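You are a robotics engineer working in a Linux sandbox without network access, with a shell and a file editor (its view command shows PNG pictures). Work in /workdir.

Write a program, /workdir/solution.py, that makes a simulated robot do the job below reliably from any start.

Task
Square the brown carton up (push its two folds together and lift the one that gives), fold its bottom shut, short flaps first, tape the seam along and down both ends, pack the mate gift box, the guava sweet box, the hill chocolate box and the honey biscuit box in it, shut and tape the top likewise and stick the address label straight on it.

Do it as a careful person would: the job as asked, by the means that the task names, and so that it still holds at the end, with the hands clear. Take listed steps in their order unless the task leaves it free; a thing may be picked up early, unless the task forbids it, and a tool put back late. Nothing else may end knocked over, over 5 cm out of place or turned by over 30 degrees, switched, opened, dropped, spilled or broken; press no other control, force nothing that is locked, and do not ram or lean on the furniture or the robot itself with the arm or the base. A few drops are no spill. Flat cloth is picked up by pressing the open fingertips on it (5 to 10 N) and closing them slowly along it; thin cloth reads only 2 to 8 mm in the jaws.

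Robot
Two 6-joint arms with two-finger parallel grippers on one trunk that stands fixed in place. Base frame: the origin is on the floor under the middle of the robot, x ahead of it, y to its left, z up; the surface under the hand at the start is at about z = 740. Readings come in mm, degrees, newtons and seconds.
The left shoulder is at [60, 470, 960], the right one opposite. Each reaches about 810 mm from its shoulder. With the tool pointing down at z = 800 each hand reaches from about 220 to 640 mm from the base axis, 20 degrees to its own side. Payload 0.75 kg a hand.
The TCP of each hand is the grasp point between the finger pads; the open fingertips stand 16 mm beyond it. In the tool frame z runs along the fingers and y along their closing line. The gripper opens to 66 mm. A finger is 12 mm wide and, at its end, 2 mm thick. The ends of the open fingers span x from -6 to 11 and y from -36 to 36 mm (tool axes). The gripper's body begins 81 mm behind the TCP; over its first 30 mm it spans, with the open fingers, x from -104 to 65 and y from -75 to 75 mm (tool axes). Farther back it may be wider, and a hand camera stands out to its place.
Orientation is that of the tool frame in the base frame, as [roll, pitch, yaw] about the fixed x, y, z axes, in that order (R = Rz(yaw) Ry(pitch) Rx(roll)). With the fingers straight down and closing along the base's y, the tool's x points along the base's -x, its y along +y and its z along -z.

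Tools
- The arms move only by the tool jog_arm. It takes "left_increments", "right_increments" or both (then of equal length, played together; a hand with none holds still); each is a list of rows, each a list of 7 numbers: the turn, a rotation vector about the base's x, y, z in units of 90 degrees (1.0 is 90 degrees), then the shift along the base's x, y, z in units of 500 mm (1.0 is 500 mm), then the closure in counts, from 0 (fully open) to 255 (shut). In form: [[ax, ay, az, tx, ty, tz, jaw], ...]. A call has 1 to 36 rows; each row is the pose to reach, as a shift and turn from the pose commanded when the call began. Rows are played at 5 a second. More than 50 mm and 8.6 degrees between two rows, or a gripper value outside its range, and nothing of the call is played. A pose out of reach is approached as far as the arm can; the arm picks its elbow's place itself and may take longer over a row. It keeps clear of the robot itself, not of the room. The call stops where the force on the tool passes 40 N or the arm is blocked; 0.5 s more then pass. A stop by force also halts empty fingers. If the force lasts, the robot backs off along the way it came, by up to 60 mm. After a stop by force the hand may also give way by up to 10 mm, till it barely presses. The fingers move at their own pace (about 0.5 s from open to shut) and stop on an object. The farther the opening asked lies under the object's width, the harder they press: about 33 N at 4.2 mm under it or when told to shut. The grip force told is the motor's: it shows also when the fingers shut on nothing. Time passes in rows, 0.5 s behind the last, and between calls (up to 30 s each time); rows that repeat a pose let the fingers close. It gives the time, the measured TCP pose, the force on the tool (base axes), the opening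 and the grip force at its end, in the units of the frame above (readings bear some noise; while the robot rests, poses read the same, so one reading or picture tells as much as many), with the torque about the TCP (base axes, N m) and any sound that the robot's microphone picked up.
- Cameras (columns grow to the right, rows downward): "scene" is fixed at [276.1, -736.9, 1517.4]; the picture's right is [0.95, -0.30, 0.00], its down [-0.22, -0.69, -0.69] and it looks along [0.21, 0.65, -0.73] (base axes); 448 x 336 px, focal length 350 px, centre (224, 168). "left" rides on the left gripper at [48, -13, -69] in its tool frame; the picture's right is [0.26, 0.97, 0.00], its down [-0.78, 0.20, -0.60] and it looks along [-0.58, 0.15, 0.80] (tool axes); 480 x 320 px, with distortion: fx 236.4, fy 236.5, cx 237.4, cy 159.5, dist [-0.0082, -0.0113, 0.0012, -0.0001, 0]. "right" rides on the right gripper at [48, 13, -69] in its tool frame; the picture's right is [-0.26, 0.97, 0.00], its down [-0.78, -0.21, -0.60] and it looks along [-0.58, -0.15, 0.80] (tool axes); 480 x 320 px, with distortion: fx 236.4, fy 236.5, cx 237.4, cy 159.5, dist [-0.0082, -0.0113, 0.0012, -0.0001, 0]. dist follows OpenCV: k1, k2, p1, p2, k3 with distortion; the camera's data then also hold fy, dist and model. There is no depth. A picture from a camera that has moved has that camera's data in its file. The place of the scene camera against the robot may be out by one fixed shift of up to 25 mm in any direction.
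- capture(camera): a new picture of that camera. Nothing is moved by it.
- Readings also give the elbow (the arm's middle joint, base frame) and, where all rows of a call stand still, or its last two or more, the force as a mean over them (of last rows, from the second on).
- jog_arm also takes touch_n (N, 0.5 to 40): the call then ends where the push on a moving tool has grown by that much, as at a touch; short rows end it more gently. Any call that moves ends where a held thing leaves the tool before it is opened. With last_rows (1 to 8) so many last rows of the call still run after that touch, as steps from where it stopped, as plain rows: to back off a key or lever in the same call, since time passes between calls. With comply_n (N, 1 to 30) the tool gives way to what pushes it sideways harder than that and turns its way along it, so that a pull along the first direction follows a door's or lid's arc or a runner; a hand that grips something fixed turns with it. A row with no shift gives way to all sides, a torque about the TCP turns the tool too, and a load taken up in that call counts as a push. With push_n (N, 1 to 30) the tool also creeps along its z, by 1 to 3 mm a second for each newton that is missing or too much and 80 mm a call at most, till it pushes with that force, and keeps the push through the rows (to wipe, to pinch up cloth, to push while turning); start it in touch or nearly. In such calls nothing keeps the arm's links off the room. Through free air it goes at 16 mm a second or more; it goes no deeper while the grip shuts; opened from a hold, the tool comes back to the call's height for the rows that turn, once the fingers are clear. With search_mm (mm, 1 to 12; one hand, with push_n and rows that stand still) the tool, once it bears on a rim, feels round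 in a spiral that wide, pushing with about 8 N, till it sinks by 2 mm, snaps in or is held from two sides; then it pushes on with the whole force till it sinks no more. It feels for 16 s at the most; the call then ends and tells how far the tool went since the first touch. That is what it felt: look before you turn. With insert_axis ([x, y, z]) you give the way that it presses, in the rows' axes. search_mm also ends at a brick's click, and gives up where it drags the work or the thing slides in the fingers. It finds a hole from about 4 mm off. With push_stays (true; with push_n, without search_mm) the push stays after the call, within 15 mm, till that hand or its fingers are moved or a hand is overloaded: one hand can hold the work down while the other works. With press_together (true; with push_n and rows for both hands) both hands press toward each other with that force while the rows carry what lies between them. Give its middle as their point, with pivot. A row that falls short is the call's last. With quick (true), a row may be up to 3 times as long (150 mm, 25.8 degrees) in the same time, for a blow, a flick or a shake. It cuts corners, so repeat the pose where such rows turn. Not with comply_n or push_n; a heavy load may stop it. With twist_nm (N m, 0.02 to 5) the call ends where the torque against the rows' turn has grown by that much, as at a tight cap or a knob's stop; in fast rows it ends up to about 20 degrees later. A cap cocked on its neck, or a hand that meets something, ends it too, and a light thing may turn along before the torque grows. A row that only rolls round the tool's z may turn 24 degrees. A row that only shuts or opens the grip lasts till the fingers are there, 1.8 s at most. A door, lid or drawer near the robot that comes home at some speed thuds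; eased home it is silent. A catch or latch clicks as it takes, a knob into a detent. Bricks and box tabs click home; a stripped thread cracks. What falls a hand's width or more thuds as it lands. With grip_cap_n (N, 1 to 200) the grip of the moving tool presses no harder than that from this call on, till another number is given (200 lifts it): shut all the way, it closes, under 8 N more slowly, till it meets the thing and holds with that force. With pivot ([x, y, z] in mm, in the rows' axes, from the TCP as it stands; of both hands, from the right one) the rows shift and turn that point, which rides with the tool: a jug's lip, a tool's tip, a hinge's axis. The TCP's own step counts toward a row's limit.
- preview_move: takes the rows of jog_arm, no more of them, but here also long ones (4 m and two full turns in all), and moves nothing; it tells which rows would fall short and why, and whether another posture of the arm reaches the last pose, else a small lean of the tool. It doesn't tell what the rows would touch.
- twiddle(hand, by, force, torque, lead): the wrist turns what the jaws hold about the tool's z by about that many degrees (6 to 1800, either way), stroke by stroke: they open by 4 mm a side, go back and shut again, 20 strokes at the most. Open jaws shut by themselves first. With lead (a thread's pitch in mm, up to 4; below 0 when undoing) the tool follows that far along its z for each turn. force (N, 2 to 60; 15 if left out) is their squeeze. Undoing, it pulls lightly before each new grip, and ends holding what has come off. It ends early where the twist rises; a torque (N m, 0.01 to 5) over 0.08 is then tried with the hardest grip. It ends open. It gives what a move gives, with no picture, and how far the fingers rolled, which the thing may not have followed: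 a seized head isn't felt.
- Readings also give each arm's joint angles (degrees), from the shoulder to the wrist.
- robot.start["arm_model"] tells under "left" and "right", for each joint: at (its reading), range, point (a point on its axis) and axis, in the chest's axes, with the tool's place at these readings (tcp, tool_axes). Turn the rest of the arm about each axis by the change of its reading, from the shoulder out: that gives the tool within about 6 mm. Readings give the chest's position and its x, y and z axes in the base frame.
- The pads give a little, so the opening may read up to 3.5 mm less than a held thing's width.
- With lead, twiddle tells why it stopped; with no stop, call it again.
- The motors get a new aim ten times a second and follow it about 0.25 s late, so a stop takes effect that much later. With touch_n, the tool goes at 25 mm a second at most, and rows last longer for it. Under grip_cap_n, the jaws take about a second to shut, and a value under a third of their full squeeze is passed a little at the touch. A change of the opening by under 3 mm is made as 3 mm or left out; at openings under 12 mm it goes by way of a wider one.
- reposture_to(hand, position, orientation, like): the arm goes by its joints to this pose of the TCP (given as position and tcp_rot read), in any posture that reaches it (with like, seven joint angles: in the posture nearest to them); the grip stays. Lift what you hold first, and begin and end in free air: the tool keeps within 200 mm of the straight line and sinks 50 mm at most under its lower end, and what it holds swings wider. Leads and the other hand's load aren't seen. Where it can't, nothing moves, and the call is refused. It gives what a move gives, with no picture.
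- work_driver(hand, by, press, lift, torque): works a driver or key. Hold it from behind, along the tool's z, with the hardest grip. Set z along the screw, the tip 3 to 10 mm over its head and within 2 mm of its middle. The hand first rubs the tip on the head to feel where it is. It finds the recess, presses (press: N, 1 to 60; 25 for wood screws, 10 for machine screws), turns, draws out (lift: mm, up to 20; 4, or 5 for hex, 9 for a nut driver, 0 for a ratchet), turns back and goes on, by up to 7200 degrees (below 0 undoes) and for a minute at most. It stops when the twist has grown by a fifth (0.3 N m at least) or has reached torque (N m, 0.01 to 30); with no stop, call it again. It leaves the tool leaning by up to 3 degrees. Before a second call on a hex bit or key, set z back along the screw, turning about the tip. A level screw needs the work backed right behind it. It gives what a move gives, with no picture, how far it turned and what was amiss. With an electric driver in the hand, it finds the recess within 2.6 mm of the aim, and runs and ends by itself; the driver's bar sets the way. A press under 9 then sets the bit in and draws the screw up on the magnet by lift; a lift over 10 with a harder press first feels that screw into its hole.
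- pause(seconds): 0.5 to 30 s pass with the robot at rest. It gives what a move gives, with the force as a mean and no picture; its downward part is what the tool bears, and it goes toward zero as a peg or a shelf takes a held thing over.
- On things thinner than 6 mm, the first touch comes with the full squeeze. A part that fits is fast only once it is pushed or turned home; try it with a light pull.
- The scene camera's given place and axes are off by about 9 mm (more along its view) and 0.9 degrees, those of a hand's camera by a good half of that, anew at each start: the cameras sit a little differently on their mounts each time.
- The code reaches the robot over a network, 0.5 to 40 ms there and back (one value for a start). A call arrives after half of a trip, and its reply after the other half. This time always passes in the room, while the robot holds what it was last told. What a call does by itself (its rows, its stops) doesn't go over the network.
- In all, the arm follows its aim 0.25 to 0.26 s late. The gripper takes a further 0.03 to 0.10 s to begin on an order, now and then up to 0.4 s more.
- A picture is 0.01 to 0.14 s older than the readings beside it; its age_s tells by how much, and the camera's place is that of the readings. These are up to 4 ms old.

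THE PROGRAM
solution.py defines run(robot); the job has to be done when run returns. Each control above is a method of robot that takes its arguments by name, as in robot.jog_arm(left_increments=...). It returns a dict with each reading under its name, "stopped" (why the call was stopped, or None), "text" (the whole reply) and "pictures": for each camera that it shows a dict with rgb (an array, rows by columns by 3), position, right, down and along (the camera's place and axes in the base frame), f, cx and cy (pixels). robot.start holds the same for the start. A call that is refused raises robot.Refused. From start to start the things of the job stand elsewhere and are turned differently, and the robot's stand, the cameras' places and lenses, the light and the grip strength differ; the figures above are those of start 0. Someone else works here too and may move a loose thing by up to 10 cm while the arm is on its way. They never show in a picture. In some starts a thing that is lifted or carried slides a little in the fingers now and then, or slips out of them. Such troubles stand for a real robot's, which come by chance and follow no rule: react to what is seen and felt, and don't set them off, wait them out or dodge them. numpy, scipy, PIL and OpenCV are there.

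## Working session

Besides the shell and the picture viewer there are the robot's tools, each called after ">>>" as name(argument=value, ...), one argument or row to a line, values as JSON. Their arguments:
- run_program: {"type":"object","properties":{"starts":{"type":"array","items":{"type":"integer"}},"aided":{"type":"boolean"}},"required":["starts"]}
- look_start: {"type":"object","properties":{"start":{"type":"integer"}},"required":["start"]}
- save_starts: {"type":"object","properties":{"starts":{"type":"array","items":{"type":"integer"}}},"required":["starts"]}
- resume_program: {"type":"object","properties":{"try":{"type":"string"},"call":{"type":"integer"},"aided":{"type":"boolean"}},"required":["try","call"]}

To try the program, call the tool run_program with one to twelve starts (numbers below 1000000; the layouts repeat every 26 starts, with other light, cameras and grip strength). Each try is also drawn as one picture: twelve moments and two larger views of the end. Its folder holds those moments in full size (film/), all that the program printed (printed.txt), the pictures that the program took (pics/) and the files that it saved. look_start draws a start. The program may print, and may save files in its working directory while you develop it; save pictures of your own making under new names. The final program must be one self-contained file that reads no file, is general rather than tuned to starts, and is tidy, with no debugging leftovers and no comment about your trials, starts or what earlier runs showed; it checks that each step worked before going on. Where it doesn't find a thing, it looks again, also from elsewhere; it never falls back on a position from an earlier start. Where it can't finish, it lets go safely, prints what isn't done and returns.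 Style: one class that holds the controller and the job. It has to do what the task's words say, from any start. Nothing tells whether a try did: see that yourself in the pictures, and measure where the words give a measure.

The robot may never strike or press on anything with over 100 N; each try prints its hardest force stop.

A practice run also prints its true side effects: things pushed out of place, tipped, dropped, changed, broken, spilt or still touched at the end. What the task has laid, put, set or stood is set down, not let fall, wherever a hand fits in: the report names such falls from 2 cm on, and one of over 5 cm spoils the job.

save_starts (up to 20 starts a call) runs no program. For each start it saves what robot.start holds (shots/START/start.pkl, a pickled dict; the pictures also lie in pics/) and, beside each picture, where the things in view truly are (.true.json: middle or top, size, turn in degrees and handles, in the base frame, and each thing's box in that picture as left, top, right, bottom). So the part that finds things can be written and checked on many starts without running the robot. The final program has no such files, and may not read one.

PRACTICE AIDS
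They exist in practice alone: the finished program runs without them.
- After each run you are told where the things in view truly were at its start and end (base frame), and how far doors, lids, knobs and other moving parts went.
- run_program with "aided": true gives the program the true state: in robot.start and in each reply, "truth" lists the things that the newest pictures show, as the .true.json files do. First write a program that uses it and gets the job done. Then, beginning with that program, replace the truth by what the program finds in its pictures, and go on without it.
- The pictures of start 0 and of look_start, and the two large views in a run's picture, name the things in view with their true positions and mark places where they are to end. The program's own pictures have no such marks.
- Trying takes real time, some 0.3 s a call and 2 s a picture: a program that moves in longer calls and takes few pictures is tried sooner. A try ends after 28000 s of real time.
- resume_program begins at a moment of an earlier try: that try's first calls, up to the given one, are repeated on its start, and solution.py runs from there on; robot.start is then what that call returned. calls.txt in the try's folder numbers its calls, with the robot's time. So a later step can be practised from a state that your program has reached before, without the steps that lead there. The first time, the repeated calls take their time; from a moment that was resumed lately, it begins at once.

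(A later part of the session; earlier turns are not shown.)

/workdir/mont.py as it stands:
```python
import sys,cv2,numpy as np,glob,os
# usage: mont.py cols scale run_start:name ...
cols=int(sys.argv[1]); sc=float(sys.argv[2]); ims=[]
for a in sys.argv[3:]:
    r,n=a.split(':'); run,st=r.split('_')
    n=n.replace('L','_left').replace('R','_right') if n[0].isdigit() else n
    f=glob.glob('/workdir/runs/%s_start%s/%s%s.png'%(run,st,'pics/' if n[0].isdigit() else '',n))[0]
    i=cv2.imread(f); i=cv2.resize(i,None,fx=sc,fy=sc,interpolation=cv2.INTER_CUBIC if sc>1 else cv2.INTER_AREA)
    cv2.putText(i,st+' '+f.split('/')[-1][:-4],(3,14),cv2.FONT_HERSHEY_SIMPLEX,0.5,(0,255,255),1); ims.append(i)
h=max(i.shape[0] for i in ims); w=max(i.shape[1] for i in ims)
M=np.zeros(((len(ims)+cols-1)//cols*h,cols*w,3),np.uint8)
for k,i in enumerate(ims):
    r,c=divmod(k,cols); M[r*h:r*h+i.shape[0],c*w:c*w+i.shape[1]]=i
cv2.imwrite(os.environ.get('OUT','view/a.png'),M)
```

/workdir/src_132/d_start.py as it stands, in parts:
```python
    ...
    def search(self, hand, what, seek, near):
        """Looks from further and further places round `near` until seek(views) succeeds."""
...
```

```bash
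cd /workdir; cp job_132.py solution.py; for s in 120 122; do echo "=== $s"; awk '/== end/{f=1} f' runs/134_start$s/log.txt | grep -E "roller|  M |  H |sighted|taped" | sed -E 's/.*(roller .*)/\1/; s/g\(tool\).*//; s/handle.*ang/ang/' | cut -c1-150 | paste - - - | cut -c1-260; done
```

```text
=== 120
roller [-195.2 -289.7 -160.4] tilt 1 skew [  0.4 -57.3] read [ -13.6 -597.2 -308.3] 119	roller [-162.3   -6.1   28.5] tilt 75 skew [-0.6  2.5] read [-166.1    3.4   33.9] 75	   sighted: aim aside -1 carton aside -1 swing was 0.0
roller [-160.8   -3.7   28.5] tilt 76 skew [-0.7  1.9] read [-165.6    4.8   34.3] 75	roller [-161.    -2.2   29.5] tilt 76 skew [-0.7  1.9] read [-165.6    6.5   34.4] 75	roller [-158.1    3.4  -24.1] tilt 91 skew [-0.7  2. ] read [-163.4   11.4  -19.7] 90
      M -0.02 w 21.8 ff 21	      H ((-166, 20, 82), (-162, -10, 90)) '' ang -39 w 21.8 ff 21 	roller [-156.2    6.   -57.7] tilt 96 skew [-0.6  1.2] read [-159.9   12.8  -53.4] 95
      M 0.09 w 21.8 ff 22	      H ((-157, -45, 95),) '' ang -39 w 21.8 ff 22 	roller [-135.2    2.2  -69. ] tilt 93 skew [0.5 2.3] read [-120.1   13.2  -58.4] 98
      M -1.07 w 23.4 ff 21	      H ((-88, -45, 100, 10),) '' ang -40 w 23.4 ff 21 	roller [-136.3    0.9  -40.8] tilt 92 skew [0.5 2.6] read [-118.3   12.9  -30. ] 98
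      M -0.96 w 23.7 ff 21	      H ((-88, -18, 100, 10),) 'heard: rip' ang -40 w 23.7 ff 21 	roller [-137.6    1.6  -24.4] tilt 91 skew [0.5 2.3] read [-116.8   11.8  -12.3] 98
      M -1.13 w 23.7 ff 21	      H ((-88, 0, 100, 8),) '' ang -40 w 23.7 ff 21 	roller [-135.6   -1.3   -9.5] tilt 91 skew [0.3 2.9] read [-116.8   11.1    1.6] 97
      M -0.70 w 23.7 ff 21	      H ((-96, 12, 98, 6),) 'heard: rip' ang -40 w 23.7 ff 21 	roller [-134.8    1.6   -2.1] tilt 89 skew [0.4 2.2] read [-116.    10.7    8.3] 95
      M -0.51 w 23.7 ff 21	      H ((-96, 21, 96, 4),) '' ang -40 w 23.7 ff 21 	roller [-129.1    3.6   10. ] tilt 88 skew [-0.3  1.8] read [-109.3   11.6   20.2] 94
      M -0.29 w 23.4 ff 21	      H ((-96, 30, 95, 3),) '' ang -39 w 23.4 ff 21 	roller [-90.9   6.8  11.8] tilt 91 skew [-0.7  0.6] read [-96.4  17.8  18.4] 90
      M 0.45 w 21.8 ff 21	      H ((-96, 12, 90),) 'heard: rip' ang -40 w 21.8 ff 21 	roller [-86.2   8.2  11.3] tilt 78 skew [-0.3  0.2] read [-89.4  21.4  19.5] 78
      M 0.03 w 21.8 ff 22	      H ((-82, 5, 79),) '' ang -41 w 21.8 ff 22 	roller [-76.7   9.1  11.3] tilt 62 skew [-0.6 -0. ] read [-71.5  19.9  16. ] 64
      M -0.49 w 22.1 ff 21	      H ((-62, 3, 66),) 'heard: rip' ang -40 w 22.1 ff 21 	roller [-64.4   7.5  11.4] tilt 56 skew [-0.7  0.7] read [-52.1  19.   13.3] 61
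      M -0.57 w 22.6 ff 21	      H ((-42, 3, 62),) '' ang -40 w 22.6 ff 21 	roller [-63.4   6.1  11.4] tilt 56 skew [-0.7  0.7] read [-51.5  18.1  13.3] 60
   sighted: aim aside -6 carton aside -4 swing was 0.0	roller [-64.6   6.6  11.7] tilt 56 skew [-0.9  0.5] read [-51.2  18.1  13.2] 60	roller [-64.6   6.6  11.7] tilt 56 skew [-0.9  0.5] read [-51.1  18.   13.1] 60
roller [88.7 -4.5 11.8] tilt 24 skew [1.6 2.4] read [105.2   7.1  -6.7] 33	      M -0.84 w 24.4 ff 21	      H ((-30, np.float64(-2.2016666666666667), 60), (40, np.float64(-8.403333333333332), 52), (90, np.float64(-14.605), 40), (112, np.float64(-14.605
roller [98.2 -5.3 11.7] tilt 22 skew [2.  2.1] read [114.4   6.2  -7.2] 31	      M -0.83 w 24.4 ff 21	      H ((122, np.float64(-14.605), 32),) 'heard: rip' ang -40 w 24.4 ff 21 
roller [102.6  -5.6  12.8] tilt 21 skew [2.  2.1] read [119.7   6.3  -7.3] 30	      M -0.90 w 24.2 ff 21	      H ((129, np.float64(-14.605), 32),) '' ang -40 w 24.2 ff 21 
roller [110.2  -5.8  12.8] tilt 21 skew [2.  2.1] read [127.1   6.6  -7.2] 30	      M -0.96 w 24.2 ff 21	      H ((136, np.float64(-14.605), 32),) '' ang -41 w 24.2 ff 21 
roller [119.3  -3.4  11.5] tilt 22 skew [1.5 1.5] read [135.3   7.   -7.1] 31	      M -0.87 w 24.4 ff 21	      H ((143, np.float64(-14.605), 32),) '' ang -40 w 24.4 ff 21 
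roller [166.2 -13.2 -41. ] tilt 37 skew [1.9 3. ] read [153.3   1.4 -23. ] 32	      M 0.17 w 23.4 ff 20	      H ((150, np.float64(-14.605), 32),) '' ang -41 w 23.4 ff 20 
roller [132.2 -12.8 -70.1] tilt 30 skew [1.5 1.8] read [119.3   5.5 -46.8] 24	      M 1.02 w 23.9 ff 21	      H ((150, np.float64(-0.0), 26), (146, np.float64(2.0), 22), (114, np.float64(-1.0), 22), (np.float64(94.395), np.float64(-5.0), 22), (np.float64
roller [168.3 -14.8 -60.5] tilt 63 skew [1.3 4.2] read [146.8   0.5 -45.5] 56	      M 0.14 w 23.7 ff 21	      H ((np.float64(94.395), np.float64(-34.0), 36), (108, np.float64(-34.0), 46), (120, np.float64(-34.0), 52), (140, np.float64(-34.0), 56)) 'heard
roller [ 205.3 -115.7   48. ] tilt 65 skew [1.  4.7] read [ 183.  -100.    61.2] 58	      M 0.28 w 23.7 ff 21	      H ((165, -20, 58), (175, 10, 58), (175, 70, 58), (175, 70, 58, -100)) '' ang -41 w 23.7 ff 21 
roller [ 205.3 -115.7   47. ] tilt 65 skew [1.  4.7] read [ 182.1 -100.6   60.9] 58	roller [ 205.3 -115.7   47. ] tilt 65 skew [1.  4.7] read [ 182.  -100.8   60.6] 58	   taped 1.00 141
   taped 1.00 141		
=== 122
roller [-164.   -10.    33.5] tilt 75 skew [-0.8  2.6] read [-157.8   -1.    34.6] 75	   sighted: aim aside 8 carton aside 0 swing was 0.0	roller [-162.5   -7.5   33.5] tilt 76 skew [-0.8  2. ] read [-158.1   -0.3   35. ] 75
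roller [-162.5   -5.7   34.5] tilt 76 skew [-0.9  2. ] read [-157.6    1.8   34.9] 75	roller [-160.5    7.9  -17.6] tilt 91 skew [-1.5  1.9] read [-153.6   15.6  -17.3] 91	      M -0.05 w 21.9 ff 22
      H ((-166, 20, 82), (-162, -10, 90)) '' ang -40 w 21.9 ff 22 	roller [-155.1    8.9  -51. ] tilt 96 skew [-1.3  1.6] read [-150.1   16.2  -51.6] 95	      M 0.06 w 21.9 ff 22
      H ((-157, -45, 95),) '' ang -39 w 21.9 ff 22 	roller [-135.6    8.   -63.8] tilt 93 skew [0.2 1.8] read [-110.9   16.6  -57.4] 98	      M -1.11 w 23.2 ff 22
      H ((-88, -45, 100, 10),) '' ang -40 w 23.2 ff 22 	roller [-137.1    5.6  -35.6] tilt 92 skew [-0.   2.1] read [-109.    14.7  -28.7] 98	      M -0.96 w 23.5 ff 22
      H ((-88, -18, 100, 10),) 'heard: rip' ang -40 w 23.5 ff 22 	roller [-135.3    3.9  -18. ] tilt 93 skew [0.2 2.4] read [-108.7   13.   -11. ] 98	      M -1.04 w 23.5 ff 22
      H ((-88, 0, 100, 8),) 'heard: rip' ang -40 w 23.5 ff 22 	roller [-138.2    5.4   -6.8] tilt 91 skew [-0.1  2.2] read [-108.8   15.3   -0.5] 97	      M -0.61 w 23.5 ff 22
      H ((-96, 12, 98, 6),) '' ang -40 w 23.5 ff 22 	roller [-131.6    6.9    6.2] tilt 89 skew [-0.7  1.8] read [-103.5   16.    11.8] 96	      M -0.29 w 23.5 ff 22
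      H ((-96, 21, 96, 4),) 'heard: rip' ang -40 w 23.5 ff 22 	roller [-90.8  10.2  18.6] tilt 97 skew [-1.9  1.8] read [-85.4  17.7  20.8] 96	      M -0.06 w 21.9 ff 22
      H ((-96, 30, 95, 3),) '' ang -39 w 21.9 ff 22 	roller [-92.1   9.7  12.3] tilt 92 skew [-1.1  0.9] read [-89.1  19.9  14.5] 91	      M 0.45 w 21.9 ff 22
      H ((-96, 12, 90),) 'heard: rip' ang -40 w 21.9 ff 22 	roller [-83.3  14.2  11.7] tilt 80 skew [-0.9 -0.5] read [-79.7  22.8  15.4] 79	      M 0.03 w 21.9 ff 21
      H ((-82, 5, 79),) '' ang -40 w 21.9 ff 21 	roller [-74.2  14.5  11.8] tilt 64 skew [-1.4 -0.5] read [-63.2  23.   14.6] 65	      M -0.37 w 21.9 ff 22
      H ((-62, 3, 66),) '' ang -40 w 21.9 ff 22 	roller [-55.4  13.6  11.5] tilt 59 skew [-1.4  0.1] read [-43.1  22.5  14. ] 61	      M -0.47 w 21.9 ff 22
      H ((-42, 3, 62),) '' ang -40 w 21.9 ff 22 	roller [-54.1  13.   11.5] tilt 59 skew [-1.4  0.1] read [-41.7  22.2  13.9] 61	   sighted: aim aside -6 carton aside -3 swing was 0.0
roller [-54.1  12.9  11.5] tilt 59 skew [-1.5  0.1] read [-41.4  22.3  13.9] 61	roller [-53.1  12.5  11.5] tilt 59 skew [-1.4  0.1] read [-41.4  21.7  13.9] 61	roller [87.8  1.6 12.3] tilt 25 skew [0.4 2.2] read [111.6  11.9  -4. ] 33
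      M -1.06 w 23.5 ff 22	      H ((-30, np.float64(-1.9466666666666659), 60), (40, np.float64(-7.893333333333332), 52), (90, np.float64(-13.839999999999998), 40), (112, np.flo	roller [97.2  0.5 12.1] tilt 23 skew [0.8 2.1] read [120.9  10.4  -5.1] 31
      M -1.04 w 23.5 ff 22	      H ((122, np.float64(-13.839999999999998), 32),) 'heard: rip' ang -40 w 23.5 ff 22 	roller [104.6  -0.9  12.3] tilt 23 skew [1.3 2.2] read [128.5  11.4  -5.1] 31
      M -1.06 w 23.5 ff 22	      H ((129, np.float64(-13.839999999999998), 32),) '' ang -41 w 23.5 ff 22 	roller [113.4   0.5  11. ] tilt 24 skew [0.8 1.8] read [136.1   9.9  -5. ] 31
      M -0.94 w 23.5 ff 22	      H ((136, np.float64(-13.839999999999998), 32),) '' ang -40 w 23.5 ff 22 	roller [122.7  -2.5  10.2] tilt 24 skew [1.2 2.5] read [146.5   9.5  -6.5] 31
      M -0.79 w 23.5 ff 22	      H ((143, np.float64(-13.839999999999998), 32),) '' ang -41 w 23.5 ff 22 	roller [159.8  -7.1 -36.8] tilt 37 skew [0.9 3.1] read [158.6   4.1 -22.6] 33
      M 0.23 w 22.8 ff 22	      H ((150, np.float64(-13.839999999999998), 32),) '' ang -40 w 22.8 ff 22 	roller [133.3 -11.2 -69.4] tilt 31 skew [1.3 2.8] read [128.8   7.7 -46.5] 24
      M 0.81 w 24.2 ff 22	      H ((150, np.float64(-0.0), 26), (146, np.float64(2.0), 22), (114, np.float64(-1.0), 22), (np.float64(95.16), np.float64(-5.0), 22), (np.float64(	roller [168.5 -12.5 -57.6] tilt 63 skew [0.6 4.5] read [156.    2.4 -45.2] 56
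      M 0.18 w 23.7 ff 22	      H ((np.float64(95.16), np.float64(-34.0), 36), (108, np.float64(-34.0), 46), (120, np.float64(-34.0), 52), (140, np.float64(-34.0), 56)) 'heard:	roller [ 203.1 -111.7   50.9] tilt 65 skew [0.3 4.6] read [191.6 -97.2  62.3] 58
      M 0.28 w 23.7 ff 22	      H ((165, -20, 58), (175, 10, 58), (175, 70, 58), (175, 70, 58, -100)) '' ang -41 w 23.7 ff 22 	roller [ 203.8 -111.5   49.8] tilt 65 skew [0.3 4.5] read [190.7 -97.7  62. ] 58
roller [ 203.8 -111.5   49.8] tilt 65 skew [0.2 4.5] read [190.5 -98.1  62. ] 58	   taped 1.00 156	   taped 1.00 156
```

```bash
cd /workdir; for s in 120 122 118 108 101 104 30 146 148; do echo "=== $s"; awk '/== end/{f=1} f' runs/134_start$s/log.txt | python3 -c "
import sys,re
last=None
for l in sys.stdin:
    if 'roller [' in l: last=re.search(r'roller (\[.*?\]) tilt (\S+) .*read (\[.*?\])',l).groups()
    if '  M ' in l: m=l.strip()
    if 'sighted' in l: print('  ',l.strip())
    if '  H ' in l:
        a=re.sub(r'np.float64|\.\d+','',l.split(\"'\")[0].strip())
        if re.search(r', (98|96|95, 3|90|62)[,)]',a) and '-166' not in a or '(112' in a or ', 26)' in a or ', 36)' in a: print('  ',a[-32:].ljust(32),*last,m)
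"; done; cat seq.py | head -40
```

```text
=== 120
   sighted: aim aside -1 carton aside -1 swing was 0.0
   H ((-96, 12, 98, 6),)            [-135.6   -1.3   -9.5] 91 [-116.8   11.1    1.6] M -0.70 w 23.7 ff 21
   H ((-96, 21, 96, 4),)            [-134.8    1.6   -2.1] 89 [-116.    10.7    8.3] M -0.51 w 23.7 ff 21
   H ((-96, 30, 95, 3),)            [-129.1    3.6   10. ] 88 [-109.3   11.6   20.2] M -0.29 w 23.4 ff 21
   H ((-96, 12, 90),)               [-90.9   6.8  11.8] 91 [-96.4  17.8  18.4] M 0.45 w 21.8 ff 21
   H ((-42, 3, 62),)                [-64.4   7.5  11.4] 56 [-52.1  19.   13.3] M -0.57 w 22.6 ff 21
   sighted: aim aside -6 carton aside -4 swing was 0.0
   0, (-14), 40), (112, (-14), 34)) [88.7 -4.5 11.8] 24 [105.2   7.1  -6.7] M -0.84 w 24.4 ff 21
   ), (-5), 22), ((94), (-34), 22)) [132.2 -12.8 -70.1] 30 [119.3   5.5 -46.8] M 1.02 w 23.9 ff 21
   0, (-34), 52), (140, (-34), 56)) [168.3 -14.8 -60.5] 63 [146.8   0.5 -45.5] M 0.14 w 23.7 ff 21
=== 122
   sighted: aim aside 8 carton aside 0 swing was 0.0
   H ((-96, 12, 98, 6),)            [-138.2    5.4   -6.8] 91 [-108.8   15.3   -0.5] M -0.61 w 23.5 ff 22
   H ((-96, 21, 96, 4),)            [-131.6    6.9    6.2] 89 [-103.5   16.    11.8] M -0.29 w 23.5 ff 22
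   H ((-96, 30, 95, 3),)            [-90.8  10.2  18.6] 97 [-85.4  17.7  20.8] M -0.06 w 21.9 ff 22
   H ((-96, 12, 90),)               [-92.1   9.7  12.3] 92 [-89.1  19.9  14.5] M 0.45 w 21.9 ff 22
   H ((-42, 3, 62),)                [-55.4  13.6  11.5] 59 [-43.1  22.5  14. ] M -0.47 w 21.9 ff 22
   sighted: aim aside -6 carton aside -3 swing was 0.0
   0, (-13), 40), (112, (-13), 34)) [87.8  1.6 12.3] 25 [111.6  11.9  -4. ] M -1.06 w 23.5 ff 22
   ), (-5), 22), ((95), (-34), 22)) [133.3 -11.2 -69.4] 31 [128.8   7.7 -46.5] M 0.81 w 24.2 ff 22
   0, (-34), 52), (140, (-34), 56)) [168.5 -12.5 -57.6] 63 [156.    2.4 -45.2] M 0.18 w 23.7 ff 22
=== 118
   sighted: aim aside -19 carton aside -4 swing was 0.0
   H ((-96, 12, 98, 6),)            [-136.1   -6.    -4.2] 90 [-118.6  -20.5   -3.3] M -0.77 w 22.8 ff 34
   H ((-96, 21, 96, 4),)            [-91.2   1.8  14.9] 96 [-95.  -10.8  10.9] M -0.11 w 21.6 ff 33
   H ((-96, 30, 95, 3),)            [-92.1  -1.4  18.9] 95 [-94.7 -14.2  16.1] M 0.02 w 21.6 ff 33
   H ((-96, 12, 90),)               [-90.1  -1.3  11.5] 90 [-93.2 -13.8   8.8] M 0.42 w 21.6 ff 32
   H ((-42, 3, 62),)                [-45.8   3.6  11.6] 60 [-45.5  -9.3   6.7] M -0.39 w 21.6 ff 33
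   sighted: aim aside -10 carton aside -5 swing was 0.0
   H ((-66, 35, 62),)               [-60.2  -5.6  26.7] 61 [-59.3 -18.7  22.4] M 0.17 w 21.6 ff 33
   2), (-66, 35, 62), (-62, 3, 62)) [-63.1 -10.8  11.3] 60 [-62.3 -24.3   7.3] M -0.10 w 21.6 ff 32
   sighted: aim aside 4 carton aside -3 swing was -2.9
   (90, (-5), 40), (112, (-5), 34)) [105.8  -7.5  11.2] 29 [108.9 -18.4  -0.6] M -0.75 w 21.8 ff 33
   , (-5), 22), ((104), (-34), 22)) [136.7  -6.8 -45.4] 25 [128.8 -18.2 -45.7] M 0.78 w 21.8 ff 34
   0, (-34), 52), (140, (-34), 56)) [154.6  -9.1 -44.8] 58 [145.3 -21.  -45.1] M 0.25 w 22.0 ff 33
=== 108
   sighted: aim aside -10 carton aside -2 swing was 0.0
   H ((-96, 12, 98, 6),)            [-137.4    1.1   -7. ] 89 [-117.5  -14.    -0.8] M -0.71 w 23.4 ff 20
   H ((-96, 21, 96, 4),)            [-132.1    2.9    3.1] 88 [-113.7  -13.     9.1] M -0.42 w 23.2 ff 20
   H ((-96, 30, 95, 3),)            [-95.8   5.9  17.5] 96 [-102.4  -11.8   18.8] M -0.03 w 22.1 ff 20
   H ((-96, 12, 90),)               [-90.1   6.   13. ] 90 [-96.4  -8.3  14.1] M 0.40 w 21.9 ff 20
   H ((-42, 3, 62),)                [-50.2   9.1  12. ] 59 [-48.2  -6.2   9.8] M -0.50 w 21.9 ff 20
   sighted: aim aside -7 carton aside -2 swing was 0.0
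   H ((-66, 35, 62),)               [-58.8   2.   21.2] 62 [-61.  -13.7  21.7] M 0.23 w 21.8 ff 19
   2), (-66, 35, 62), (-62, 3, 62)) [-62.7   1.4  11.9] 61 [-64.6 -13.5  11.7] M -0.24 w 21.8 ff 19
   sighted: aim aside 1 carton aside -1 swing was -2.0
   0, (-14), 40), (112, (-14), 34)) [95.5 -1.9 11.2] 26 [105.1 -15.7  -7.1] M -0.96 w 23.2 ff 20
   ), (-5), 22), ((94), (-34), 22)) [134.6 -10.9 -64. ] 30 [116.8 -18.1 -48. ] M 0.90 w 23.8 ff 20
   0, (-34), 52), (140, (-34), 56)) [167.4 -16.2 -52.8] 63 [143.9 -23.6 -45.5] M 0.20 w 23.7 ff 20
=== 101
   sighted: aim aside 2 carton aside -2 swing was 0.0
   H ((-96, 12, 98, 6),)            [-137.1    1.6   -8.9] 91 [-113.4   15.8   -1.5] M -0.53 w 23.3 ff 21
   H ((-96, 21, 96, 4),)            [-131.8    4.3    6.6] 89 [-108.6   17.6   12.9] M -0.30 w 23.2 ff 22
   H ((-96, 30, 95, 3),)            [-94.8   5.4  17.7] 96 [-94.3  20.3  19.8] M -0.00 w 21.8 ff 22
   H ((-96, 12, 90),)               [-96.2   5.7  12. ] 91 [-95.7  21.1  14.1] M 0.38 w 21.8 ff 22
   H ((-42, 3, 62),)                [-52.6   8.8  11.5] 59 [-48.1  24.   11.8] M -0.41 w 21.8 ff 22
   sighted: aim aside -7 carton aside -4 swing was 0.0
   0, (-12), 40), (112, (-12), 34)) [93.   3.7 10.6] 26 [105.8  14.5  -4.9] M -0.94 w 23.0 ff 22
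   ), (-5), 22), ((96), (-34), 22)) [137.2  -3.  -65.8] 31 [122.1  14.  -45.8] M 0.88 w 23.8 ff 22
   0, (-34), 52), (140, (-34), 56)) [168.2  -0.4 -53.5] 62 [151.5  11.6 -44.2] M 0.18 w 23.5 ff 22
   0, (-34), 62), (140, (-34), 66)) [168.9  -0.6 -50.9] 72 [150.6  10.5 -44.5] M 0.08 w 23.5 ff 22
=== 104
   sighted: aim aside -13 carton aside -3 swing was 0.0
   H ((-96, 12, 98, 6),)            [-136.9    5.2   -4.1] 90 [-114.7   -9.     0.2] M -0.61 w 23.0 ff 21
   H ((-96, 21, 96, 4),)            [-130.9    5.4    5.6] 89 [-109.5   -8.7    9.2] M -0.40 w 23.0 ff 22
   H ((-96, 30, 95, 3),)            [-89.    9.2  16.9] 96 [-91.5  -5.1  17. ] M 0.04 w 21.8 ff 23
   H ((-96, 12, 90),)               [-93.6   8.8  11.9] 90 [-93.4  -5.3  11.8] M 0.36 w 21.8 ff 23
   H ((-42, 3, 62),)                [-50.8   7.2  11.4] 60 [-46.9  -3.    9.3] M -0.47 w 21.8 ff 23
   sighted: aim aside -6 carton aside -3 swing was 0.0
   0, (-13), 40), (112, (-13), 34)) [95.  -0.2 12.4] 26 [107.9 -13.1  -6. ] M -1.01 w 23.0 ff 23
   ), (-5), 22), ((95), (-34), 22)) [133.5  -3.1 -62.4] 29 [121.4 -18.4 -47.8] M 0.72 w 23.0 ff 23
   0, (-34), 52), (140, (-34), 56)) [169.   -6.9 -52.5] 62 [151.9 -23.  -45.8] M 0.23 w 23.0 ff 23
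   0, (-34), 62), (140, (-34), 66)) [170.9  -7.1 -51.2] 72 [151.4 -22.9 -47.2] M 0.15 w 23.0 ff 23
=== 30
   sighted: aim aside -10 carton aside -5 swing was 0.0
   H ((-96, 12, 98, 6),)            [-135.3    8.4   -4.7] 91 [-118.7  -11.7   -2.3] M -0.72 w 23.2 ff 22
   H ((-96, 21, 96, 4),)            [-128.8   11.2    7.9] 89 [-112.    -9.4   10.3] M -0.36 w 23.2 ff 22
   H ((-96, 30, 95, 3),)            [-89.7  12.7  18.9] 96 [-95.9  -7.7  16.9] M 0.10 w 21.7 ff 22
   H ((-96, 12, 90),)               [-90.2  12.6  11.6] 91 [-96.4  -7.9  10.6] M 0.41 w 21.7 ff 23
   H ((-42, 3, 62),)                [-50.3  11.   11.6] 59 [-49.5  -1.2   8.4] M -0.51 w 21.7 ff 22
   sighted: aim aside -11 carton aside -7 swing was 0.0
   H ((-66, 35, 62),)               [-60.3   5.9  24.2] 62 [-62.1  -8.4  23.4] M 0.26 w 21.7 ff 23
   2), (-66, 35, 62), (-62, 3, 62)) [-64.9   2.5  12. ] 60 [-66.  -13.2  10.5] M -0.22 w 21.7 ff 23
   sighted: aim aside 0 carton aside -4 swing was -3.2
   0, (-13), 40), (112, (-13), 34)) [95.1 -0.6 11.5] 26 [105.4 -17.2  -7.7] M -0.85 w 22.8 ff 23
   ), (-5), 22), ((95), (-34), 22)) [135.1   1.4 -59.2] 29 [119.9 -18.5 -48.4] M 0.82 w 23.2 ff 23
   0, (-34), 52), (140, (-34), 56)) [165.4  -4.7 -50.4] 61 [147.9 -24.3 -46.1] M 0.26 w 22.8 ff 23
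   0, (-34), 62), (140, (-34), 66)) [164.6  -7.1 -49.2] 71 [146.1 -24.7 -46. ] M 0.16 w 22.8 ff 23
=== 146
   sighted: aim aside -6 carton aside -5 swing was 0.0
   H ((-96, 12, 98, 6),)            [-134.2   -4.3   -5.1] 91 [-118.8    4.7   -0.6] M -0.78 w 23.3 ff 25
   H ((-96, 21, 96, 4),)            [-130.    -4.     6.2] 90 [-113.7    5.4   10.7] M -0.43 w 22.9 ff 25
   H ((-96, 30, 95, 3),)            [-91.2   3.2  19.3] 96 [-95.3   9.6  21. ] M 0.00 w 21.8 ff 25
   H ((-96, 12, 90),)               [-91.5   2.7  11.5] 91 [-97.4   9.5  13.1] M 0.41 w 21.8 ff 25
   H ((-42, 3, 62),)                [-54.2   2.8  11.9] 59 [-51.8  12.2  11.8] M -0.56 w 21.8 ff 26
   sighted: aim aside -4 carton aside -4 swing was 0.0
   0, (-11), 40), (112, (-11), 34)) [93.  -2.8 11.5] 26 [102.9   5.3  -3.3] M -0.97 w 22.9 ff 25
   ), (-5), 22), ((97), (-34), 22)) [131.7  -9.1 -64.8] 29 [119.2   1.3 -46.8] M 0.76 w 23.3 ff 25
   0, (-34), 52), (140, (-34), 56)) [165.8  -9.6 -55.3] 62 [147.7  -2.4 -46.1] M 0.20 w 22.9 ff 26
   0, (-34), 62), (140, (-34), 66)) [167.  -10.5 -54. ] 72 [147.2  -3.1 -46.9] M 0.15 w 22.9 ff 25
=== 148
   sighted: aim aside 2 carton aside 1 swing was 0.0
   H ((-96, 12, 98, 6),)            [-134.5    4.1   -0.9] 93 [-112.     3.9    3. ] M -0.77 w 22.9 ff 33
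   H ((-96, 21, 96, 4),)            [-125.6    8.1   10. ] 92 [-104.4    7.3   13. ] M -0.34 w 22.6 ff 33
   H ((-96, 30, 95, 3),)            [-91.4   8.2  19.1] 97 [-86.    6.9  18.6] M 0.00 w 21.8 ff 33
   H ((-96, 12, 90),)               [-91.9   9.7  11.2] 92 [-86.9   9.3  11.6] M 0.47 w 21.8 ff 33
   H ((-42, 3, 62),)                [-52.2   8.8  11.7] 61 [-42.5  13.3  12.6] M -0.59 w 21.8 ff 32
   sighted: aim aside -8 carton aside -1 swing was 0.0
   H ((-66, 35, 62),)               [-58.8  -0.6  18.8] 64 [-50.7   4.1  19.8] M 0.19 w 21.8 ff 32
   2), (-66, 35, 62), (-62, 3, 62)) [-64.3   1.6  11.4] 62 [-56.    4.9  13.2] M -0.27 w 21.8 ff 33
   sighted: aim aside 3 carton aside 1 swing was -2.2
   (90, (-5), 40), (112, (-5), 34)) [93.8 -4.1 11.6] 28 [115.1  -1.   -2.2] M -0.91 w 22.6 ff 33
   , (-5), 22), ((104), (-34), 22)) [133.3  -6.  -60.9] 29 [138.1  -4.3 -52.4] M 0.91 w 21.8 ff 33
   0, (-34), 52), (140, (-34), 56)) [158.9 -10.7 -56.1] 61 [158.2  -9.5 -50.3] M 0.16 w 21.8 ff 33
import sys,glob,json,os,numpy as np
# seq.py RUN starts...: sorts the program's pictures by camera pose and makes montages of the tape, packing and end views
def shots(run,s):
    out=[]
    for f in sorted(glob.glob('/workdir/runs/%s_start%d/pics/*.json'%(run,s))):
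        if 'true' in f or 'scene' in f: continue
        d=json.load(open(f)); n=f.split('/')[-1][:-5]
        out.append((n.replace('_left','L').replace('_right','R'),np.array(d['position']),np.array(d['along'])))
    return out
if __name__=='__main__':
    run=sys.argv[1]; M={k:[] for k in ('bot','top','pack','end','fbot','ftop')}
    for s in map(int,sys.argv[2:]):
        S=shots(run,s); t=[]; last={}
        for i,(n,p,a) in enumerate(S):
            k=''
            if n[-1]=='L' and p[0]<290 and a@(.55,-.74,-.38)>.985: k='bot' if p[2]>1070 else 'top'; last[k]=n
            elif n[-1]=='L' and p[0]<250 and a@(.84,-.48,-.25)>.985:
                k='s' if p[2]>1070 else 'S'
                if k=='S' and 'pack' not in last:
                    o=[m for m,q,b in S[:i] if m[-1]=='L' and b@(.36,-.75,-.55)>.985]; last['pack']=o[-2]
            elif n[-1]=='R' and i>12 and a@(.05,.94,-.34)>.98: k='fbot' if p[2]>1015 else 'ftop'; last[k]=n
            if i>12: t.append(n+(':'+k if k else ''))
        last['end']=S[-1][0]
        for k,n in last.items(): M[k].append('%s_%d:%s'%(run,s,n))
        print(s,' '.join(x if ':' in x else x[-1] for x in t))
    for k,v in M.items(): os.system('OUT=view/%s.png python mont.py 4 .7 %s'%(k,' '.join(v)))
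    os.system('OUT=view/all.png python mont.py 6 .62 '+' '.join(x for s in sys.argv[2:8] for k in ('bot','fbot','pack','top','ftop','end') for x in [v for v in M[k] if v.startswith('%s_%s:'%(run,s))] or ['%s_%s:000L'%(run,s)]))
    if sys.argv[8:]: os.system('OUT=view/all2.png python mont.py 6 .62 '+' '.join(x for s in sys.argv[8:] for k in ('bot','fbot','pack','top','ftop','end') for x in [v for v in M[k] if v.startswith('%s_%s:'%(run,s))] or ['%s_%s:000L'%(run,s)]))
```

```bash
cd /workdir; cat src/h_pack.py; python - <<'EOF'
import cv2,glob,numpy as np
ims=[]
for s in (120,122,118,108,101,104,30,146,148):
    f=sorted(glob.glob('runs/134_start%d/pics/*left.png'%s))[-1]
    ims.append(cv2.imread(f))
cv2.imwrite('view/x.png',np.vstack([np.hstack(ims[i:i+3]) for i in (0,3,6)]))
EOF
```

```text
    # Turning the carton over and packing it

    def at_walls(self, *way, gap=0, squeeze=0, slant=0):
        """Both hands' fingertips at the long walls, through (place, height, roll, lean).

        With `slant` the left ones are shut and come from the near end, so that they reach farther."""
        ways = {h: [] for h in HANDS}
        for hand, ((x, y, yaw), z, roll, lean) in itertools.product(HANDS, way):
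            out, up = -SIDE[hand] * heading(yaw), turn(heading(yaw) * roll) @ Z
            point = vec(x, y, z) + (HALF_WIDTH + 3 + 6 * abs(sin(lean)) + gap) * out
            tool, opening = axes(-out * cos(lean) - up * sin(lean), up), OPEN
            if slant and hand == LEFT:
                tool, opening = turn(Z * slant) @ tool, 0
            ways[hand].append(pressing(hand, tips_at(point, tool, opening), -squeeze * out))
        return ways

    def carry(self, *way):
        """Squeezes the carton between both hands, takes it along a way and lets go.

        The fingertips only hold while they stand square to the walls."""
        self.move(self.at_walls(way[0], gap=16), step=25)
        self.move(self.at_walls(way[0], squeeze=3), step=12)
        for stage in way:
            stop = self.move(self.at_walls(stage, squeeze=17), step=15, swing=7)
            if stop or norm(self.tips(LEFT) - self.tips(RIGHT)) < 2 * HALF_WIDTH - 15:
                raise RuntimeError('the carton has slipped')
        self.move(self.at_walls(way[-1], gap=16), step=12)

    def turn_over(self):
        """Rolls the carton onto its end and on onto its taped bottom."""
        if self.make_room():
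            self.see_carton(self.overview())

        def spot(place, ahead):
            return place + vec(*heading(place[2] - 90)[:2], 0) * ahead

        start, end = self.carton.place, vec(*TURN_SPOT)
        turned = spot(vec(*start[:2], end[2]), -20)
        self.travel(self.at_walls((spot(start, -20), 945, 0, 30), gap=45))
        self.carry((spot(start, -20), 908, 0, 30), (turned, 908, 0, 30), (turned, 905, 0, 4), (spot(end, -20), 905, 0, 4))
        self.carry((spot(end, 20), 905, 0, 4), (spot(end, 20), 935, 0, 2), (spot(end, 45), 972, -30, 0),
                   (spot(end, 15), 968, -60, 0), (end, 930, -90, 0), (end, 882, -90, 0))
        place = self.spot_near(PACK_SPOT)
        start, end = spot(end, 54), spot(place, -14)
        landing = vec(end[0], *TURN_SPOT[1:])
        self.carry((start, 884, -90, 0), (start, 915, -100, 0), (start, 925, -135, 0), (landing, 890, -180, -4),
                   (landing, 842, -180, -8), (landing, 822, -180, -20), (landing, 824, -180, -30), (end, 824, -180, -30))
        self.move(self.at_walls((end, 900, -180, -34), gap=70))
        self.note_carton(TABLE + WALL + 3, (*place, 0, 0, 0, 0, 0))
        self.see_carton(self.overview())

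    def in_carton(self, name, end, height, tilt=0):
        """The left hand with a box whose underside is at a height over its stack's place."""
        middle, along, _ = self.frame()
        distance, lean, offset = STACKS[name]
        box = box_at(self.boxes[name].size, *(middle + distance * along)[:2], yaw_of(along), height)
        position, tool, _ = self.box_grip(box, 1, lean, offset)
        return position, turn(along * tilt) @ tool, 0

    def pack_box(self, name):
        """Tries to set a box on its stack in the carton; returns whether it lies there."""
        ends = self.packing_ends(name, self.boxes[name])
        if not ends:
            if not (self.park(name, False) or self.drag_box(name)):
                raise RuntimeError(f'the {name} is out of reach')
            return False
        end = min(ends, key=lambda e: abs(wrap(yaw_of(heading(self.boxes[name].yaw) * e) - 175)))
        if not self.take_box(LEFT, name, end, *STACKS[name][1:]):
            return False
        height = TABLE + 7 + sum(self.boxes[n].size[2] for n in self.packed if STACKS[n] == STACKS[name])
        over = self.carton.rim + FLAP + 20
        tilt = next((a for a in (0, 6, 12) if leeway(LEFT, self.in_carton(name, 1, over, a)) > 4), 18)
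        if not self.carried(LEFT, name, self.travel({LEFT: [raised(self.goal[LEFT]), self.in_carton(name, 1, over, tilt)]}, step=55, swing=14)):
            return False
        self.go(LEFT, self.in_carton(name, 1, over - 70, tilt / 2), self.in_carton(name, 1, over - 110), step=22)
        self.settle([LEFT])
        self.go(LEFT, self.in_carton(name, 1, height - 3), step=14, hold=1)
        if self.lag(LEFT)[2] < -20:
            raise RuntimeError(f'the {name} does not go into the carton')
        self.put_box(LEFT)
        self.go(LEFT, *(shifted(self.in_carton(name, 1, z, a), 0, OPEN) for z, a in ((over - 110, 0), (over - 70, tilt / 2), (over, tilt))))
        return True

    def pack(self):
        for name in BOXES:
            if not any(self.pack_box(name) for _ in range(6)):
                raise RuntimeError(f'the {name} is not to be packed')
            self.packed.append(name)
        self.see_carton(self.overview())
```

View /workdir/view/x.png

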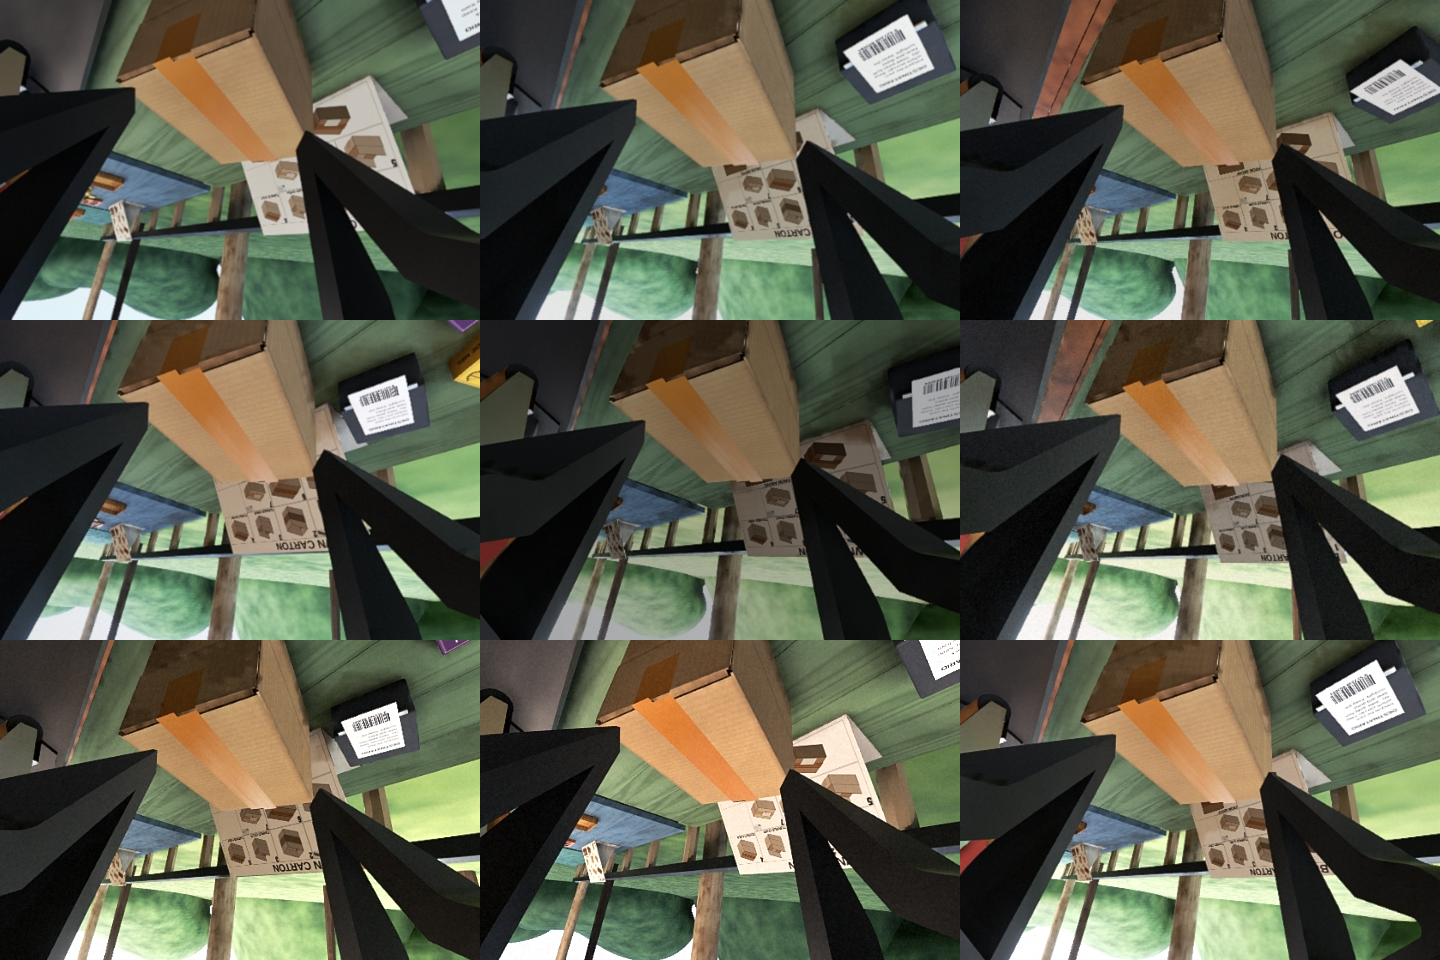

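```bash
cd /workdir; grep -n "STACKS\b.*=\|^BOXES\|^HALF_\|^WALL\|^FLAP" -A3 src/a_head.py | head -40; grep -n "def lag" -A6 src/b_move.py; grep -n "def put_box" -A14 src/*.py | cut -c1-170; grep -n "def go" -A12 src/b_move.py
```

```text
33:HALF_LENGTH, HALF_WIDTH, WALL, FLAP = 122.0, 87.0, 101.0, 86.0
34:BOXES = {'mate gift box': ('green', (105, 55, 40)), 'guava sweet box': ('red', (90, 54, 34)),
35-         'hill chocolate box': ('purple', (100, 48, 26)), 'honey biscuit box': ('yellow', (85, 55, 40))}
36-BOX_POINTS = np.array([(a, b, 0) for a in np.linspace(-.5, .5, 5) for b in (-.5, 0, .5)])
37-LABEL, LABEL_HEIGHT = (114, 76), 75
--
47:STACKS = {'mate gift box': (-52, 30, 0), 'hill chocolate box': (-52, 30, 0),
48-          'guava sweet box': (60, -3, -18), 'honey biscuit box': (60, -3, -18)}
49-# Colours as log(red / green) and log(blue / green), less those of the table.
50-TINTS = [('table', 0, 0), ('table', .07, -.09), ('table', -.05, .07), ('grey', .17, .22), ('grey', .1, .36),
52:    def lag(self, hand):
53-        return self.goal[hand][0] - self.pose(hand)[0]
54-
55-    def force(self, hand):
56-        return vec(*self.now.get(hand + '_mean force', self.now[hand + '_force']))
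57-
58-    def holds(self, hand, width, play=5):
src/d_start.py:238:    def put_box(self, hand):
src/d_start.py-239-        self.grip([hand], OPEN, grip_cap_n=200)
src/d_start.py-240-        self.load[hand] = np.zeros((0, 3))
src/d_start.py-241-
src/d_start.py-242-    def give_way(self, hand):
src/d_start.py-243-        if hand == LEFT or self.goal[RIGHT][0][1] > -250:
src/d_start.py-244-            self.travel({hand: [shifted(self.resting(hand), -SIDE[hand] * 120 * Y)]})
src/d_start.py-245-
src/d_start.py-246-    def park(self, name, relay):
src/d_start.py-247-        """Tries to move a box out of the carton's way or, as a relay, to where the left hand reaches it well.
src/d_start.py-248-
src/d_start.py-249-        Returns False if there is no way to."""
src/d_start.py-250-        def handy(spot):
src/d_start.py-251-            return any(self.free_grip(LEFT, self.blocks(name, 'table'), spot, end, 0, 0) for end in (1, -1))
src/d_start.py-252-
125:    def go(self, hand, *poses, **options):
126-        return self.move({hand: poses}, **options)
127-
128-    def grip(self, hands, opening, **options):
129-        self.goal.update({h: shifted(self.goal[h], 0, opening) for h in hands})
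130-        return self.send({h: [shifted(self.aim[h], 0, opening)] for h in hands}, **options)
131-
132-    def correct_lead(self, hand, gain=1.0, limit=45):
133-        shift, twist = self.lead[hand]
134-        shift = shift + gain * self.lag(hand)
135-        miss = turn_of(self.goal[hand][1] @ self.pose(hand)[1].T)
136-        self.lead[hand] = unit(shift) * min(norm(shift), limit), turn(miss * (gain == 1)) @ twist
137-
```

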